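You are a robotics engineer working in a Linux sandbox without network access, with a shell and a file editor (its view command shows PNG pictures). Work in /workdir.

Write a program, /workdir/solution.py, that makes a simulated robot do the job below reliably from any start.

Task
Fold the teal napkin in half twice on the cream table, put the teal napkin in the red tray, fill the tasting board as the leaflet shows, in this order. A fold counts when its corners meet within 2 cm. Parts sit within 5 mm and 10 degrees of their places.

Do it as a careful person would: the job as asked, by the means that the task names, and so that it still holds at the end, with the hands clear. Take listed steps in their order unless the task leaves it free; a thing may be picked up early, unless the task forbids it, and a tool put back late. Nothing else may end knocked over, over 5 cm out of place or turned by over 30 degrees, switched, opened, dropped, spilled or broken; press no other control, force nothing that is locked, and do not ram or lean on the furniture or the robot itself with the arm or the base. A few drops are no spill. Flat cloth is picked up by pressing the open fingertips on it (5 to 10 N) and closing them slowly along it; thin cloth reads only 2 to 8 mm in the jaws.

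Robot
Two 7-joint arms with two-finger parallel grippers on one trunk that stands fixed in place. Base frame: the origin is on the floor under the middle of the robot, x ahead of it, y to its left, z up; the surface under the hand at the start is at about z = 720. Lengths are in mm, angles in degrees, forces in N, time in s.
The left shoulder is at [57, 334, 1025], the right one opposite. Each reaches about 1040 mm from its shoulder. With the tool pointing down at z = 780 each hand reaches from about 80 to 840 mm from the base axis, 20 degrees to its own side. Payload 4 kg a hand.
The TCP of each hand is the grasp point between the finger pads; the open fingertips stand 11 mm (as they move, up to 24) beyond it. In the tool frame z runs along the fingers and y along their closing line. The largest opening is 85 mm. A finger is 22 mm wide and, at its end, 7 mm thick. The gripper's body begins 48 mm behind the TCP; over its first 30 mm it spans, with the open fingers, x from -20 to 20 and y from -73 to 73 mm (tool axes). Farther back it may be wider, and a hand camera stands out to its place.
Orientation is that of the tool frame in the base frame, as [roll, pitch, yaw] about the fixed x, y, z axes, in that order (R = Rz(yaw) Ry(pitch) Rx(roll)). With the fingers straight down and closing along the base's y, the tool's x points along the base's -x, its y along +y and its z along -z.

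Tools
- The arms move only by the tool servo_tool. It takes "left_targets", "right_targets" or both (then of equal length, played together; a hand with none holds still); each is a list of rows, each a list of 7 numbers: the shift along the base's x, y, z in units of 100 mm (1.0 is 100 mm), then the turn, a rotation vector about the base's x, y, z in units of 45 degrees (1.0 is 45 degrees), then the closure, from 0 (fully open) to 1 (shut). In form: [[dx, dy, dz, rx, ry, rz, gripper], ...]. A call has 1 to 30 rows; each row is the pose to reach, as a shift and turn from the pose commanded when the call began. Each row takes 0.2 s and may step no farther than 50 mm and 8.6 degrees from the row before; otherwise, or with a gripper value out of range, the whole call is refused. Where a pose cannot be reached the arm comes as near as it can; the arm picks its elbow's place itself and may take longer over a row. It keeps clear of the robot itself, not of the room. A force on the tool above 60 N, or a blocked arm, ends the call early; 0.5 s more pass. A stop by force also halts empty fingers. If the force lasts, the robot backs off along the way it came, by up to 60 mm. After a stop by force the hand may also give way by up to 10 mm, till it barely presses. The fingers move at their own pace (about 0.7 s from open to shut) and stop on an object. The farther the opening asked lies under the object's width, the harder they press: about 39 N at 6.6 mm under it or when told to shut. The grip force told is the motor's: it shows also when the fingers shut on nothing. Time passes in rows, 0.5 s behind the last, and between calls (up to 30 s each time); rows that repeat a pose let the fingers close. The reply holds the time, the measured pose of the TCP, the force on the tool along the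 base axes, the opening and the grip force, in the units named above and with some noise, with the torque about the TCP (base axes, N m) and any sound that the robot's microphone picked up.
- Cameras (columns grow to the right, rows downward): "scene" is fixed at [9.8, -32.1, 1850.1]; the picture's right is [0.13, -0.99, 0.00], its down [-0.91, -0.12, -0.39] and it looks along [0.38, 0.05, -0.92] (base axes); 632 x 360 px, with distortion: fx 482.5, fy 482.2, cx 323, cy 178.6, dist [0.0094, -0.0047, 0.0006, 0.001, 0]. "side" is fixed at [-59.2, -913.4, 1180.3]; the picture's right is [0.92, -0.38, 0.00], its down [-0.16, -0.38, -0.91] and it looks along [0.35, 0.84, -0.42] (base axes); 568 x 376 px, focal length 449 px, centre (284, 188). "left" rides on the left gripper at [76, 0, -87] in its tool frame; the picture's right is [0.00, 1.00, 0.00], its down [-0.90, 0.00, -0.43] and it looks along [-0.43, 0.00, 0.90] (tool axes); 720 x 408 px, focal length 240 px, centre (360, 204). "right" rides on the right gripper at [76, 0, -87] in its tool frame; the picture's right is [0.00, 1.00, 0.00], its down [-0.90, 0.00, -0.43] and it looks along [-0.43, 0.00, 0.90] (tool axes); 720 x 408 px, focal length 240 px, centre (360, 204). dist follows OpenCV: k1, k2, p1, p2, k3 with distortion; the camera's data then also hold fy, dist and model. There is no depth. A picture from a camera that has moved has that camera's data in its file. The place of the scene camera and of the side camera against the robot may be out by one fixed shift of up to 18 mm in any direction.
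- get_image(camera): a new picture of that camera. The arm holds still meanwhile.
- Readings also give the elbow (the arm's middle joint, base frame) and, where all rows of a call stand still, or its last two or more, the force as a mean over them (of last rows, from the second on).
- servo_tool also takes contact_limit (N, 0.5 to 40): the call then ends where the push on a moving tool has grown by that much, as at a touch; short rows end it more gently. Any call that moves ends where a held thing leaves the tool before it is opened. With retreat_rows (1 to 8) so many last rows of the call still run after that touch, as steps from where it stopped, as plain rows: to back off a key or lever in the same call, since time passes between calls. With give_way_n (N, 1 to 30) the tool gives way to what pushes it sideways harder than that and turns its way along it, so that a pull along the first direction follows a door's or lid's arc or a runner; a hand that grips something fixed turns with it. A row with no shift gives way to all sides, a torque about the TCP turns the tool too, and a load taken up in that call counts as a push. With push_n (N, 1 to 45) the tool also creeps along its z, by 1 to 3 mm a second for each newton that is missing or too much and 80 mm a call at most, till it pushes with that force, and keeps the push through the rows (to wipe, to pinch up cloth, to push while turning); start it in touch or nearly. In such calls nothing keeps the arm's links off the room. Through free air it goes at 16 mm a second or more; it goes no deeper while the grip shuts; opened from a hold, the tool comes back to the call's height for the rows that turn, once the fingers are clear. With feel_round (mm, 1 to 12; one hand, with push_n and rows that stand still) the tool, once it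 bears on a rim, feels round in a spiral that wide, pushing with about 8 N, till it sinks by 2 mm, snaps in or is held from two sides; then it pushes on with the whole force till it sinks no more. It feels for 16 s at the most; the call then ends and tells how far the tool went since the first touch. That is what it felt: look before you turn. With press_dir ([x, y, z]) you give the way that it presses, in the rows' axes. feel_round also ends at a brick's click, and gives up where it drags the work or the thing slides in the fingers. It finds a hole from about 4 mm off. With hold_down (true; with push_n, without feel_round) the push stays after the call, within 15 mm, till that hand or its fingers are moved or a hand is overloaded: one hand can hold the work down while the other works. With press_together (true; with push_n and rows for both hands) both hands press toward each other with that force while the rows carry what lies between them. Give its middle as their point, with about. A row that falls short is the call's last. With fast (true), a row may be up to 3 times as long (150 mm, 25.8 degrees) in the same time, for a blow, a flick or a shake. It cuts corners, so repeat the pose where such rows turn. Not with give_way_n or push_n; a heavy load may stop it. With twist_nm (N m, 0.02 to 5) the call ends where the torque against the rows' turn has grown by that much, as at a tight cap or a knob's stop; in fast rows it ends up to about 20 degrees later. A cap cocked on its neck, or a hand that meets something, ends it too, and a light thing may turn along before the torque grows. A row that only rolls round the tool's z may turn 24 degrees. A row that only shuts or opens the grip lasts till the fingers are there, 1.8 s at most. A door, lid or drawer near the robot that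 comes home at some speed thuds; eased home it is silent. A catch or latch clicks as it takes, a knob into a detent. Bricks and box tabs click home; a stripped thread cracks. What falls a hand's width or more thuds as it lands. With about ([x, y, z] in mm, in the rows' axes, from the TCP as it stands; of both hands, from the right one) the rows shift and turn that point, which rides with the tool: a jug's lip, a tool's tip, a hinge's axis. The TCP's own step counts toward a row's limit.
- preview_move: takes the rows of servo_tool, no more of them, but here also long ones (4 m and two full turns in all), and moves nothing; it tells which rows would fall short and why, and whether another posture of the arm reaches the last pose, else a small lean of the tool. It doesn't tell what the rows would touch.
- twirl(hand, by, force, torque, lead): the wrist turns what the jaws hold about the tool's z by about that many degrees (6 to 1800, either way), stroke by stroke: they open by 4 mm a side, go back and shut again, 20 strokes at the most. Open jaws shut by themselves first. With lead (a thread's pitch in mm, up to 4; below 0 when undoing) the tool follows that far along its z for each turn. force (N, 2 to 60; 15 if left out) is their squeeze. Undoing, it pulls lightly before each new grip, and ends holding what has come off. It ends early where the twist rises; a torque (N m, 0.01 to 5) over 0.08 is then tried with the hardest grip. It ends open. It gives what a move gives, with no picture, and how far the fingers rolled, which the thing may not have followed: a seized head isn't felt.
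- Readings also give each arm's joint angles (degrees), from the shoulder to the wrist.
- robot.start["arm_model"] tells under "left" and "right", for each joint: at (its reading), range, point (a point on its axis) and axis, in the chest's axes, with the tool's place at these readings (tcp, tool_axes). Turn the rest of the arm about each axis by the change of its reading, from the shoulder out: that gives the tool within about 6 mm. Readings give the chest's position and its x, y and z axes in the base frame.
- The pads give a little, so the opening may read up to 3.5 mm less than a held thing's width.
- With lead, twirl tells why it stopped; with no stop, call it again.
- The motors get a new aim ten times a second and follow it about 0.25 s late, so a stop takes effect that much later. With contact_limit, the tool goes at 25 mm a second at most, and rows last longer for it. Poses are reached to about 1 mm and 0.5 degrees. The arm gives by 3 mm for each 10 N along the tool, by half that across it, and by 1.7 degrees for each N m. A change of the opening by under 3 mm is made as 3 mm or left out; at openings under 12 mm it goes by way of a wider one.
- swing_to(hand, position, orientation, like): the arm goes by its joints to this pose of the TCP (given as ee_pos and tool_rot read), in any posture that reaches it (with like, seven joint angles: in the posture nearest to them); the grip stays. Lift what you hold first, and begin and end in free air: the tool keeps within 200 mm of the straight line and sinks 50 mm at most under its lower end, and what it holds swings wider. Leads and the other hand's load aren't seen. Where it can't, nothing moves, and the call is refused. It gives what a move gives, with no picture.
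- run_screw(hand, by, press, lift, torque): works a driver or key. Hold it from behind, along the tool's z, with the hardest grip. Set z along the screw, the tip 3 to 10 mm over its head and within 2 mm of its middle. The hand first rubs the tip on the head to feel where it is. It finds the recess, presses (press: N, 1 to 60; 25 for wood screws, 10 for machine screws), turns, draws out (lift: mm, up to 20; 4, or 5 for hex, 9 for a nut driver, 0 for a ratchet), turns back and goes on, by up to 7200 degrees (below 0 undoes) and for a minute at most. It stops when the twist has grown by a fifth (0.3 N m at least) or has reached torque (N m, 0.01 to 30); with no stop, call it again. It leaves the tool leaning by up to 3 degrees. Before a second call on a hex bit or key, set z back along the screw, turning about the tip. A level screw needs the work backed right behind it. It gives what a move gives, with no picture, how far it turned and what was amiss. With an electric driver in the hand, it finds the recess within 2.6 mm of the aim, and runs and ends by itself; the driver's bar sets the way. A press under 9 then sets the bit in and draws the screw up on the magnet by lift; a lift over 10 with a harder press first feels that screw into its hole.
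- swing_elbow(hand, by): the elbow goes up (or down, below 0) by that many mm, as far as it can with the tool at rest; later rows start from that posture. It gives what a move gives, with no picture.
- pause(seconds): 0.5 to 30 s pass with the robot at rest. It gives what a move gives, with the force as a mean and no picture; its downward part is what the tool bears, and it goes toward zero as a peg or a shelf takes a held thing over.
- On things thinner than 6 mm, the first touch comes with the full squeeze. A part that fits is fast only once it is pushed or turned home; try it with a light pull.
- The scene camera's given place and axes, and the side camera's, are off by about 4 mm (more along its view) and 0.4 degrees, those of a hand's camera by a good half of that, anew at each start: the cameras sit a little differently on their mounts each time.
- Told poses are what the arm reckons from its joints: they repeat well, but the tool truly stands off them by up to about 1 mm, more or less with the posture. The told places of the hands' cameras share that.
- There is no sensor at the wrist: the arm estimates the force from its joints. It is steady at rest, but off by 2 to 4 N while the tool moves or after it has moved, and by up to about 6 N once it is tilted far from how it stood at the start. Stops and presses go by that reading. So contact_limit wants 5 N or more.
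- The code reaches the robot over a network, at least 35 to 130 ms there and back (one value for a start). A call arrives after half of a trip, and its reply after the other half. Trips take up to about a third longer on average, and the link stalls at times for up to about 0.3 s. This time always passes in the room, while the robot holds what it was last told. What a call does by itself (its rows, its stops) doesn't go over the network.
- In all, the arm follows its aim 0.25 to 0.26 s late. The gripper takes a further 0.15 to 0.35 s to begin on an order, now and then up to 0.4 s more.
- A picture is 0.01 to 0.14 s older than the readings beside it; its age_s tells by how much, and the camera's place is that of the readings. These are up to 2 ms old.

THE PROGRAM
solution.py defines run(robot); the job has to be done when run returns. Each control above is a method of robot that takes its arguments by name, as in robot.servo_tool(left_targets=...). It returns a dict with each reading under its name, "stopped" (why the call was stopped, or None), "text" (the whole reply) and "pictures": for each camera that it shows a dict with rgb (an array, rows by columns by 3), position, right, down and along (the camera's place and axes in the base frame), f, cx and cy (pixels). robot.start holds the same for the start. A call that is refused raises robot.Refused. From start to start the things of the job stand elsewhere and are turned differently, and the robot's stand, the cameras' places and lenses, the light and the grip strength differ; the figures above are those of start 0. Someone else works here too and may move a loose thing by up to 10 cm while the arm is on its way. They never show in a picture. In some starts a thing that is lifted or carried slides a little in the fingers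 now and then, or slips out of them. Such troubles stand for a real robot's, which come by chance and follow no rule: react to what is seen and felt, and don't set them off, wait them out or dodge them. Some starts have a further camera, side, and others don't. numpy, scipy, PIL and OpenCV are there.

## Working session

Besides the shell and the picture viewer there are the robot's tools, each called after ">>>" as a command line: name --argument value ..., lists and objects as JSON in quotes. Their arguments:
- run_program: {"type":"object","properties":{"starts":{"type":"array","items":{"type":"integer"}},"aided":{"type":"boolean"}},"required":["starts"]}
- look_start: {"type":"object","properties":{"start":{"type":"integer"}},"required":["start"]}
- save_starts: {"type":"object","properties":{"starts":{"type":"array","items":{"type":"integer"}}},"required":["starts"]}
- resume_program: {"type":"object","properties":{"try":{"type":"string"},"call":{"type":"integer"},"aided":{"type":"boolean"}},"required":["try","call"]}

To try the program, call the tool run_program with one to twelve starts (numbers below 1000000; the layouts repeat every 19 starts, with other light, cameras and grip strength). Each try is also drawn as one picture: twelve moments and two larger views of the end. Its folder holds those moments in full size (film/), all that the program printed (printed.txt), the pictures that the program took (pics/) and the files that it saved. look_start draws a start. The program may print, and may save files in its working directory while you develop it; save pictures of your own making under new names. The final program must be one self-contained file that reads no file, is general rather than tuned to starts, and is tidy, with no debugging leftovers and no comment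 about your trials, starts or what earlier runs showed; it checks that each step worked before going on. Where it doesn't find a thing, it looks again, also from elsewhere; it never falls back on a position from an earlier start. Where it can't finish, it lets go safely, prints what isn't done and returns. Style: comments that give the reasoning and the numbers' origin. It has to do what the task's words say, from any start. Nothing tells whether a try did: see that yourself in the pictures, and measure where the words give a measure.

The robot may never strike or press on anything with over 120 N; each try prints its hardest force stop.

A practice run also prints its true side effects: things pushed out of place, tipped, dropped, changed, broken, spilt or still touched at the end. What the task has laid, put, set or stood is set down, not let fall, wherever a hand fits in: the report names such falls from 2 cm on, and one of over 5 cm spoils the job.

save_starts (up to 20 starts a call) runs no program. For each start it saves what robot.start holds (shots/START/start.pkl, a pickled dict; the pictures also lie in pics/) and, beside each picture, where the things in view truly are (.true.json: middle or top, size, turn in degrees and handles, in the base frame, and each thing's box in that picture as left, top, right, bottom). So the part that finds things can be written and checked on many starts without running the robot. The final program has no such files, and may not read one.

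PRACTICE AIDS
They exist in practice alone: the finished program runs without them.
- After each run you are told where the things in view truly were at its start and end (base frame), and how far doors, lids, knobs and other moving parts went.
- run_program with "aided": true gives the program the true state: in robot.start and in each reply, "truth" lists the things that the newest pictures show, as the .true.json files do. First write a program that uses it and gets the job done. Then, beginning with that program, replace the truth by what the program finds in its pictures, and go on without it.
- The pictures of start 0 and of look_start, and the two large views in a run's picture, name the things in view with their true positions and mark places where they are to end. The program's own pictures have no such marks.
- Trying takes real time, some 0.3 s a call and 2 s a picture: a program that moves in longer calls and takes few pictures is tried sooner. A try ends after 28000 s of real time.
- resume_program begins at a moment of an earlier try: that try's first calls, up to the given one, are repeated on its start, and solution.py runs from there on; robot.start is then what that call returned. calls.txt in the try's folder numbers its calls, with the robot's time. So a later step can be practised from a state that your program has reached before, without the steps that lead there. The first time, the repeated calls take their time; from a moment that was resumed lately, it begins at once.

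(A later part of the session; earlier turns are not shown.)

```bash
cd /workdir; ls; wc -l src/*.py; cat build.sh; cat src/d_outline.py
```

```text
__pycache__
af.py
build.sh
col.py
crop.py
ds.py
ed.py
exp
f2.sh
fs.py
geo.py
ld.py
lg.sh
lt.py
m1.py
m1b.py
m2.py
mesh.py
mock.py
mont.py
p_tmp.py
pics
pk.py
pt.py
q
rel.py
rk.py
rk2.py
rk3.py
rk4.py
rs.py
rs.sh
runs
sf.py
shots
solution.py
spots.py
src
src_043
src_045
src_056
src_061
src_063
src_064
src_068
src_069
src_073
src_074
ss.py
st1.py
st2.py
st3.py
start0
sv.py
t1.py
t2.py
t3.py
t4.py
t5.py
t6.py
tr.py
tt.py
tt2.py
tv.py
view
   408 src/a_motion.py
   242 src/b_room.py
   353 src/c_find.py
   142 src/d_outline.py
   263 src/e_cloth.py
   480 src/f_napkin.py
    80 src/f_tray.py
   491 src/g_parts.py
    43 src/h_run.py
  2502 total
#!/bin/bash
cd /workdir; cat src/*.py > solution.py; for f in "$@"; do cat exp/$f.py >> solution.py; done; python3 -m py_compile solution.py; date


# ------------------------------------------------------------------ napkin

SIDE = 310.0          # the napkin's edge
STAND = (150.0, 740.0)   # x and z of the front edge of the robot's own stand
PINCH_FORCE = 8.0     # within the 5 to 10 N that pick cloth up
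PINCH_OPENING = 46.0  # flat cloth needs this much room between the fingers to buckle into a ridge
FOLD_OPENING = 50.0   # enough to raise two layers; with more room they buckle beside the middle
HEM_DEPTH = 15.0      # pinch this far in from a hem: half a finger's width and 4 mm
FREE_CORNER = (33.0, PINCH_OPENING)   # depth along the bisector and opening at which both fingertips stand on cloth
HEAP_CORNER = (18.0, 34.0)            # the same for a corner of the heap, where other layers begin close behind it
LAYER = 0.7           # what each thickness of cloth adds to the reading of the shut jaws


class Corner:
    """A convex corner of an outline: its legs' directions and straight lengths, and by how much its tip is missing."""

    def __init__(self, p, legs, lengths, blunt=0.0):
        self.p, self.legs, self.lengths, self.blunt = p, legs, lengths, blunt
        self.inward = unit(legs[0] + legs[1])
        self.angle = float(np.degrees(np.arccos(np.clip(legs[0] @ legs[1], -1, 1))))

    def misses(self, xy):
        """By how many degrees the better leg misses a place."""
        way = unit(xy[:2] - self.p)
        return float(np.degrees(np.arccos(np.clip(max(leg @ way for leg in self.legs), -1, 1))))


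class Outline:
    """The napkin as seen from above in one picture, taken as lying at height z."""

    def __init__(self, view, room, z=TABLE + 1):
        self.view, self.corners, self.points, self.area, self.whole = view, [], np.zeros((0, 2)), 0.0, False
        seen = view.clear > 0
        if "rack" in room.things:   # the spoons are teal too, and so are their pictures on the leaflet
            seen &= ~view.covered_by(room.things["rack"]) & ~view.covered_by(room.things["leaflet"], slanted=True)
        # Traced at three times the picture's size, the edge is good to a fraction of a pixel.
        teal = np.where(seen, view.teal - 0.15 * (view.logs[..., 1] < np.log(55)), 0)   # black is noisy
        large = cv2.resize(teal.astype(np.float32), None, fx=3, fy=3, interpolation=cv2.INTER_LINEAR)
        mask = cv2.morphologyEx((large > 0.24).astype(np.uint8), cv2.MORPH_OPEN, np.ones((5, 5)))
        mask = cv2.morphologyEx(mask, cv2.MORPH_CLOSE, np.ones((5, 5)))
        contour = max(cv2.findContours(mask, cv2.RETR_EXTERNAL, cv2.CHAIN_APPROX_NONE)[0], key=cv2.contourArea, default=None)
        if contour is None or cv2.contourArea(contour) < 9 * 250:
            return
        pixels = (contour[:, 0] - 1) / 3
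        places = ndimage.gaussian_filter1d(view.on_plane(pixels, z), 1.5, axis=0, mode="wrap")
        # At a spacing of 1 mm an index is a length.
        run = np.concatenate([[0], np.cumsum(np.linalg.norm(np.diff(places, axis=0), axis=1))])
        along = np.arange(0, min(run[-1], 4000))
        self.points = np.stack([np.interp(along, run, places[:, k]) for k in (0, 1)], 1)
        inside = ndimage.binary_erosion(seen, iterations=3)[tuple(np.round(pixels[:, ::-1]).astype(int).T)]
        self.real = np.interp(along, run, inside) > 0.99   # False where the view ends rather than the napkin
        moments = cv2.moments(self.points.astype(np.float32))
        self.area, self.whole = moments["m00"], bool(self.real.all())
        self.centre = np.array([moments["m10"], moments["m01"]]) / self.area
        self.corners = self._find_corners(20, 4)
        # Where a tip is curled up, the corner shows only in the longer straight hems that lead to it.
        for corner in self._find_corners(50, 18):
            near = [c for c in self.corners if norm(c.p - corner.p) < 30]
            if corner.angle < 108 and min(corner.lengths) > 65 and all(c.angle > 105 for c in near):
                self.corners = [c for c in self.corners if c not in near] + [corner]

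    def _find_corners(self, leg, skip):
        """The corners between legs of at least that length, which are taken to begin `skip` mm from the tip."""
        points, count, corners = self.points, len(self.points), []
        back, ahead = np.roll(points, leg, 0) - points, np.roll(points, -leg, 0) - points
        winding = np.sign(np.sum(points[:, 0] * np.roll(points[:, 1], -1) - points[:, 1] * np.roll(points[:, 0], -1)))
        cross = winding * (ahead[:, 0] * back[:, 1] - ahead[:, 1] * back[:, 0])
        angle = np.degrees(np.arctan2(cross, np.sum(ahead * back, 1))) % 360
        lowest = ndimage.minimum_filter1d(angle + 1e-6 * np.arange(count), leg + 1, mode="wrap")
        for i in np.flatnonzero((angle < 140) & (angle + 1e-6 * np.arange(count) <= lowest)):
            if not self.real[np.arange(i - leg, i + leg) % count].all():
                continue
            lines, lengths = [], []
            for way in (1, -1):
                run = points[(i + way * np.arange(min(330, count // 2))) % count]
                length = leg
                while length + 5 < len(run) and self.line(run[skip:length + 5])[2] < 1.8 + length / 70:
                    length += 5
                lines.append(self.line(run[skip:min(length, skip + 41)]))
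                lengths.append(norm(run[min(length, len(run) - 1)] - run[0]))
            (p, u, _), (q, v, _) = lines
            crossing = p + u * ((q - p) @ perp(v)) / (u @ perp(v)) if abs(u @ perp(v)) > 0.2 else points[i]
            place = crossing if norm(crossing - points[i]) < skip + 4 else points[i]
            corners.append(Corner(place, (u, v), lengths, float(np.linalg.norm(points - place, axis=1).min())))
        return corners

    @staticmethod
    def line(run):
        """Middle, direction and largest deviation of the line through a run of points."""
        middle = run.mean(0)
        way = np.linalg.svd(run - middle, full_matrices=False)[2][0]
        way = way * np.sign(way @ (run[-1] - run[0]))
        return middle, way, float(np.abs((run - middle) @ perp(way)).max())

    def corner_near(self, xy, within):
        near = [c for c in self.corners if norm(c.p - xy) < within]
        return min(near, key=lambda c: norm(c.p - xy) + 0.2 * abs(c.angle - 90), default=None)

    def corner_like(self, corner, within):
        """The corner that another view showed, even if the cloth has been drawn or turned a little since."""
        near = [c for c in self.corners if norm(c.p - corner.p) < (within if c.inward @ corner.inward > 0.75 else 25)]
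        return min(near, key=lambda c: norm(c.p - corner.p) + 0.5 * abs(c.angle - corner.angle) - 0.3 * min(*c.lengths, 50), default=None)

    def rectangle(self):
        """The smallest rectangle round the outline."""
        centre, size, yaw = cv2.minAreaRect(self.points.astype(np.float32))
        return Box(centre, yaw, size, 0)

    def corner_of_hems(self, near, ways):
        """Where the two hems would meet that run from near a place in about those directions; None if they are not there."""
        lines, offsets = [], self.points - near
        for way in ways:
            run = self.points[(np.abs(offsets @ way - 72) < 35) & (np.abs(offsets @ perp(way)) < 32)]
            if len(run) < 50:
                return None
            lines.append(self.line(run[np.argsort(run @ way)]))
        (p, u, _), (q, v, _) = lines
        place = p + u * ((q - p) @ perp(v)) / (u @ perp(v))
        return Corner(place, (u, v), (100, 100), float(np.linalg.norm(self.points - place, axis=1).min()))

    def square(self):
        """If the napkin lies nearly flat, its corners: near right, far right, far left, near left."""
        if not self.whole or self.area < 0.87 * SIDE ** 2:
            return None
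        box, corners = self.rectangle(), []
        box = Box(box.centre, wrap(box.yaw, 90), (SIDE, SIDE), 0)
        for place in box.corners():
            corner = self.corner_near(place, 32)
            if corner is None or corner.angle > 108:   # a dog's ear has no tip to show
                corner = self.corner_of_hems(place, -np.sign(box.local(place))[:, None] * box.axes)
            if corner is None or corner.angle > 108 or corner.blunt > 17:
                return None
            corners.append(corner)
        return corners if min(norm(a.p - b.p) for a, b in zip(corners, corners[1:] + corners[:1])) > SIDE - 42 else None

    def edge_towards(self, inside, way):
        """Where the ray from a place inside the outline leaves it."""
        offsets = self.points - inside
        on_ray = offsets[(np.abs(offsets @ perp(way)) < 6) & (offsets @ way > 0)]
        return inside + way * np.median(on_ray @ way)
```

```bash
cd /workdir; cat src/e_cloth.py
```

```text
class Cloth:
    """Looks at the napkin, pinches it, and trails it over the table."""

    def __init__(self, job, centre):
        self.job, self.arms, self.room = job, job.arms, job.room
        self.centre = centre   # where the napkin was last seen or laid
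        self.body = {}         # for each grip: the bearing in which the cloth leaves it, less the hand's yaw
        self.grip = {}         # for each grip on a corner: its depth and opening

    def outline(self, hand, z=TABLE + 1):
        return Outline(self.arms.picture(hand), self.room, z)

    def look(self, height=480.0, yaw=-90.0, z=TABLE + 1):
        """The whole outline, from the right hand's camera."""
        self.job.park("left")
        for attempt in range(4):
            outline = Outline(self.job.view("right", self.centre, height + 50 * attempt, yaw), self.room, z)
            if outline.area:
                moved, self.centre = norm(outline.centre - self.centre), outline.centre
                if outline.whole and (moved < 60 or attempt):
                    break
        if not outline.area:
            raise GiveUp("the napkin is not to be seen")
        dbg.cloth('look', outline)  #D
        return outline

    def pinch_pose(self, hand, xy, ridge, opening=PINCH_OPENING, turn=0.0):
        """The hand's pose for a ridge at xy along the bearing `ridge`, with room to turn by `turn` afterwards.

        It leans, about the closing line, only where it could not reach or would come too near to something.
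        """
        options = []
        for half in (0, 180):
            yaw = self.arms.allowed_yaw(hand, xy, ridge + half)
            strain = max(abs(yaw + t - self.arms.middle_yaw(hand, xy)) for t in (0, turn))
            for lean in range(-36, 37, 3):
                pose = Pose(at(xy, TABLE + 11 * np.sin(np.radians(abs(lean)))), yaw, lean * heading(yaw), opening)
                pose.p -= tip_reach(opening) * pose.axes[:, 2]
                if self.arms.reaches(hand, pose) and self.job.gap(hand, pose) > 2:
                    cost = max(strain - 120, 0) + 3 * max(12 - self.job.gap(hand, pose), 0) + abs(lean)
                    options.append((cost + 0.03 * abs(yaw - self.arms.yaw[hand]), pose))
        if not options:
            raise Setback("no hand can get at the napkin there")
        return min(options, key=lambda option: option[0])[1]

    def touch(self, hand, pose):
        """Sets the fingertips down on the cloth; gives the pose in which they bear on it."""
        self.job.go({hand: pose.shifted(9 * UP)}, step=30)
        self.arms.move({hand: pose.shifted(-8 * UP)}, step=4, contact_limit=5)
        return self.arms.pose(hand)

    def press(self, rows, force=PINCH_FORCE, **options):
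        self.arms.play(rows, push_n=force, press_dir=[0, 0, -1], **options)

    def tighten(self, hands, layers, force=PINCH_FORCE):
        """Jaws that have stopped on a wad stay weak; it unrolls when they ease off and shut again."""
        arms = self.arms
        for ease in (6, 10, 14):
            loose = [hand for hand in hands if arms.width(hand) > 2 * LAYER * layers + 1.2 or arms.squeeze(hand) < 12]
            if loose:
                dbg.log('    wad', dbg.ws())  #D
                self.press({hand: [arms.pose(hand).but(opening=o) for o in (arms.width(hand) + ease, 0)] for hand in loose}, force)
                dbg.log('    again', dbg.ws())  #D

    def pinch(self, hand, pose, body, layers=2, force=PINCH_FORCE):
        """Presses the open fingertips on the cloth and shuts them slowly along it; tells whether they hold a ridge."""
        now = self.touch(hand, pose)
        self.press({hand: [now.but(opening=pose.opening * part) for part in (1, 0.85, 0.7, 0.5, 0.3, 0.15, 0, 0)]}, force)
        self.tighten([hand], layers, force)
        self.job.go({hand: self.arms.pose(hand).shifted(6 * UP)}, step=3)
        self.body[hand] = body - pose.yaw
        dbg.log('  pinch', hand, now.p, round(now.yaw), now.lean.round(), 'op', pose.opening, 'w', self.arms.width(hand), self.arms.squeeze(hand))  #D
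        if 1.3 < self.arms.width(hand) < 12:   # two layers read 1.5 to 2 mm; less is only a fringe, much more is not cloth
            return True
        self.job.go({hand: [self.arms.pose(hand).but(opening=pose.opening), pose.shifted(40 * UP)]}, step=15)
        return False

    def pinch_at(self, hand, pose, body):
        """Pinches at a place on a hem, a little deeper in and wider each time that it fails."""
        for attempt in range(3):
            if self.pinch(hand, pose.shifted(at(3 * attempt * heading(body), 0)).but(opening=pose.opening + 5 * attempt), body):
                return
        raise Setback("the fingers shut on no cloth")

    def pinch_layers(self, grips, layers):
        """Pinches one or two flat layers with both hands at once, which raises one straight ridge between them.

        If a hand lacks a layer, the ridge is ironed out and taken anew, with more room between that hand's fingers;
        if it is crumpled, with less.
        """
        arms, least = self.arms, {1: 1.6, 2: 2.95}[layers]   # a ridge of one layer reads 2.3 to 2.8 mm, one of two 3 to 4.3
        for attempt in range(4):
            self.job.go({hand: [pose.shifted(9 * UP), pose.shifted(3 * UP)] for hand, pose in grips.items()}, step=30)
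            self.press({hand: [arms.pose(hand).but(opening=pose.opening * min(part, 1)) for part in np.linspace(4 / 3, 0, 13)]
                        for hand, pose in grips.items()})
            dbg.log('  pinched', dbg.ws())  #D
            self.tighten(HANDS, layers)
            # The pads give by 0.02 mm for each newton.
            thick = {hand: arms.width(hand) + 0.02 * arms.squeeze(hand) for hand in HANDS}
            change = {hand: 4 * (thick[hand] < least) - 5 * (thick[hand] > least + 3.5 and attempt < 2) for hand in HANDS}
            if not any(change.values()):
                return
            self.press({hand: [arms.pose(hand).but(opening=o) for o in np.linspace(12, pose.opening - 2, 5)] for hand, pose in grips.items()})
            self.job.go({hand: arms.pose(hand).shifted(14 * UP) for hand in HANDS})
            grips = {hand: pose.but(opening=pose.opening + change[hand]) for hand, pose in grips.items()}
        raise Setback("the fingers do not get all layers of the napkin")

    def take_corner(self, hand, corner, grip=FREE_CORNER, turn=0.0, single=False):
        """Finds a corner again from close by and pinches a ridge along its bisector, which leaves no crease in a hem.

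        With `single` it wants the upper layer alone: the less room between the fingers, the fewer layers rise.
        """
        depth, opening = grip
        for attempt in range(3):
            pose = self.pinch_pose(hand, corner.p + depth * corner.inward, bearing(corner.inward), opening, turn)
            self.job.travel(hand, pose.shifted(100 * UP))
            corner = (self.outline(hand).corner_like(corner, 70)
                      or Outline(self.job.view(hand, corner.p, 270, pose.yaw), self.room).corner_like(corner, 115))
            if corner is None:
                raise Setback("the napkin's corner is no longer where it was")
            body, self.grip[hand] = bearing(corner.inward), (depth, opening)
            pose = self.pinch_pose(hand, corner.p + depth * corner.inward, body, opening, turn)
            if norm((pose.p - self.arms.pose(hand).p)[:2]) > 35 or abs(pose.yaw - self.arms.yaw[hand]) > 40:
                self.job.travel(hand, pose.shifted(70 * UP))
            if not self.pinch(hand, pose, body):
                depth, opening = depth + 12, opening + 10
            elif single and attempt < 2 and self.arms.width(hand) > 2 * LAYER + 0.85:
                self.iron(hand, pose, opening + 4)
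                depth, opening = max(depth - 8, 16), opening - 8
            else:
                return
        raise Setback("the fingers shut on no cloth")

    def iron(self, hand, pose, opening=PINCH_OPENING + 14):
        """A pinch in reverse: opening under pressure, the fingertips draw a ridge or a crease flat."""
        now = self.touch(hand, pose.but(opening=0.0))
        self.press({hand: [now.but(opening=opening * part) for part in (0, 0.2, 0.4, 0.6, 0.8, 1, 1, 1)]})
        now = self.arms.pose(hand)
        self.job.go({hand: [now.shifted(10 * UP), now.shifted(50 * UP)]}, step=14)

    def iron_corner(self, hand, corner, across):
        """Irons a corner across its bisector, which takes out a ridge, or along it, which turns a dog's ear back."""
        depth, opening = (30, PINCH_OPENING + 14) if across else (2 * corner.blunt + 14, 4 * corner.blunt + 24)
        pose = self.pinch_pose(hand, corner.p + depth * corner.inward, bearing(corner.inward) + 90 * (not across))
        self.job.travel(hand, pose.but(opening=0.0).shifted(35 * UP))
        self.iron(hand, pose, min(opening, FULL_OPEN))

    def uncurl(self, hand, corner):
        """Strokes a curled tip outwards and presses it flat; it is met near its end, or the whole cloth would slide."""
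        pose = self.pinch_pose(hand, corner.p + 7 * corner.inward, bearing(corner.inward) + 90, 0.0)
        self.job.travel(hand, pose.shifted(at(30 * corner.inward, 40)))
        self.job.go({hand: [pose.shifted(at(30 * corner.inward, 10)), pose.shifted(at(9 * corner.inward, 8))]}, step=12)
        self.arms.move({hand: [pose.shifted(2 * UP), pose.shifted(-8 * UP)]}, step=4, contact_limit=5)
        self.job.go({hand: pose.shifted(40 * UP)}, step=20)

    def holds(self, hand):
        """Empty jaws shut to nothing."""
        return self.arms.opening[hand] < 1 and self.arms.width(hand) > 0.45

    def tips(self, hand):
        pose = self.arms.pose(hand)
        return pose.p + TIP * pose.axes[:, 2]

    def carry(self, ways, **options):
        stopped = self.arms.move(ways, **options)
        if stopped or not all(self.holds(hand) for hand in ways):
            raise Setback(stopped or "the napkin slipped from the fingers")

    def held_at(self, hand, point, body):
        """The pose with the fingertips at `point` and the cloth leaving them along the bearing `body`."""
        middle = self.arms.middle_yaw(hand, point)
        yaw = np.clip(self.arms.allowed_yaw(hand, point, body - self.body[hand]), middle - 155, middle + 155)
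        return self.job.fingertips_at(hand, point, yaw, 0.0)

    def over_table(self, longest, shortest, low):
        """A course for `trail` that lays cloth of a length between the two given down on the table.

        The lower end first brushes the table over a shallow ramp, which turns it backwards; then the hands sink a
        little less than they advance, which keeps the cloth taut.
        """
        run = 15 + 1.1 * (shortest - 46 - low)
        return [(run + 2 * (longest - shortest + 48), longest + 8), (run, shortest - 40), (15, low + 6), (0, low)]

    def over_edge(self, length, x, low):
        """A course for `trail` that dips the cloth beyond the table's near edge and draws it over that edge up to x.

        The table is too slippery to turn back a tip that touches down pointing forwards, but the edge always does.
        """
        edge = self.room.near_edge
        dip = x - max(edge - 40, (edge + STAND[0]) / 2)
        return [(dip, length + STAND[1] - TABLE + 20), (dip, length - 75), (x - edge - 45, 85), (15, low + 12), (0, low)]

    def trail(self, ends, way, course):
        """Lifts the napkin until it hangs free, then lays it down behind hands that go along `way`.

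        `ends` holds each hand's last pose; `course` lists how far back from there, and how high, the fingertips are.
        """
        arms, hands = self.arms, list(ends)
        last = {hand: pose.p + TIP * pose.axes[:, 2] for hand, pose in ends.items()}

        def pose(hand, point, like):
            return self.job.in_reach(hand, like.but(p=point - TIP * like.axes[:, 2]))

        def on_course(hand, back, height):
            return pose(hand, at(last[hand][:2] - back * way, max(TABLE + height, last[hand][2])), ends[hand].but(lean=upright[hand]))

        # Up over the cloth's own middle, so that it sweeps nothing; then across, two hands swinging round each other.
        upright = {hand: end.lean * (abs(unit(end.lean) @ way) < 0.5) for hand, end in ends.items()}
        now = {hand: self.tips(hand) for hand in hands}
        first = {hand: last[hand][:2] - course[0][0] * way for hand in hands}
        here, there = (np.mean([points[hand][:2] for hand in hands], axis=0) for points in (now, first))
        over, top = (here + self.centre) / 2, TABLE + course[0][1] + 20
        ways = {}
        for hand in hands:
            start, arm, final = arms.pose(hand), now[hand][:2] - here, first[hand] - there
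            ways[hand] = [start.shifted(25 * UP), pose(hand, at(over + arm, max(top, now[hand][2] + 25)), start)]
            for t in (1 / 3, 2 / 3, 1):
                side = heading(bearing(arm) + t * wrap(bearing(final) - bearing(arm))) * (norm(arm) + t * (norm(final) - norm(arm)))
                like = start.towards(ends[hand].but(lean=upright[hand]), t)
                ways[hand].append(pose(hand, at(over + t * (there - over) + side, top), like))
        self.carry({hand: poses[:1] for hand, poses in ways.items()}, step=10)
        self.carry({hand: poses[1:] for hand, poses in ways.items()}, step=30, rest=4)
        dbg.truth('hang', 'scene')  #D
        # Reach may ask for another lean halfway along a leg than at its ends.
        points = [np.array(a) + t * (np.array(b) - a) for a, b in zip(course, course[1:]) for t in (0, 0.5)]
        self.carry({hand: [on_course(hand, *point) for point in points] + [ends[hand]] for hand in hands}, step=22)
        self.centre = np.mean([point[:2] for point in last.values()], axis=0) - way * course[0][1] / 2

    def let_go(self, wipes):
        """Opens the fingers and wipes each pair away by its vector, which lays the ridge over instead of hooking it."""
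        now = {hand: self.arms.pose(hand).but(opening=40.0) for hand in wipes}
        self.arms.move(now, rest=2)
        self.arms.move({hand: [pose.shifted(at(wipes[hand], 0)), pose.shifted(at(1.2 * wipes[hand], 70))]
                        for hand, pose in now.items()}, step=14)

    def floor(self, xy):
        """The lowest height at which opening fingertips stay clear of what stands at xy."""
        return max([TABLE + 6] + [TABLE + box.height + 8 for box in self.room.solids() + [self.room.things["tray"]]
                                  if box.distance(np.array(xy[:2])) < 40])

    def put_down(self, over):
        """Lets go of whatever the hands still hold. If it hangs, they first lay it down by the place `over`.

        So they do if it lies across the tray's rim, on which it would catch and drag the tray along when it is taken up.
        """
        holding = [hand for hand in HANDS if self.holds(hand)]
        for hand in set(HANDS) - set(holding):
            if self.arms.opening[hand] < 30:
                self.let_go({hand: np.zeros(2)})
            self.job.park(hand)
        if holding:
            now = {hand: self.tips(hand) for hand in holding}
            if any(point[2] > TABLE + 50 or self.room.things["tray"].distance(point[:2]) < 15 for point in now.values()):
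                shift, ways = over - np.mean(list(now.values()), axis=0)[:2], {}
                for hand, point in now.items():
                    end, top, yaw = point[:2] + shift, max(point[2] + 30, TABLE + 130), self.arms.pose(hand).yaw
                    ways[hand] = [self.job.fingertips_at(hand, p, yaw, 0.0)
                                  for p in (at(point, top), at(end, top), at(end, self.floor(end) + 25))]
                self.arms.move(ways, step=25)
                self.centre = (self.centre + over) / 2
            self.let_go({hand: np.zeros(2) for hand in holding})
```

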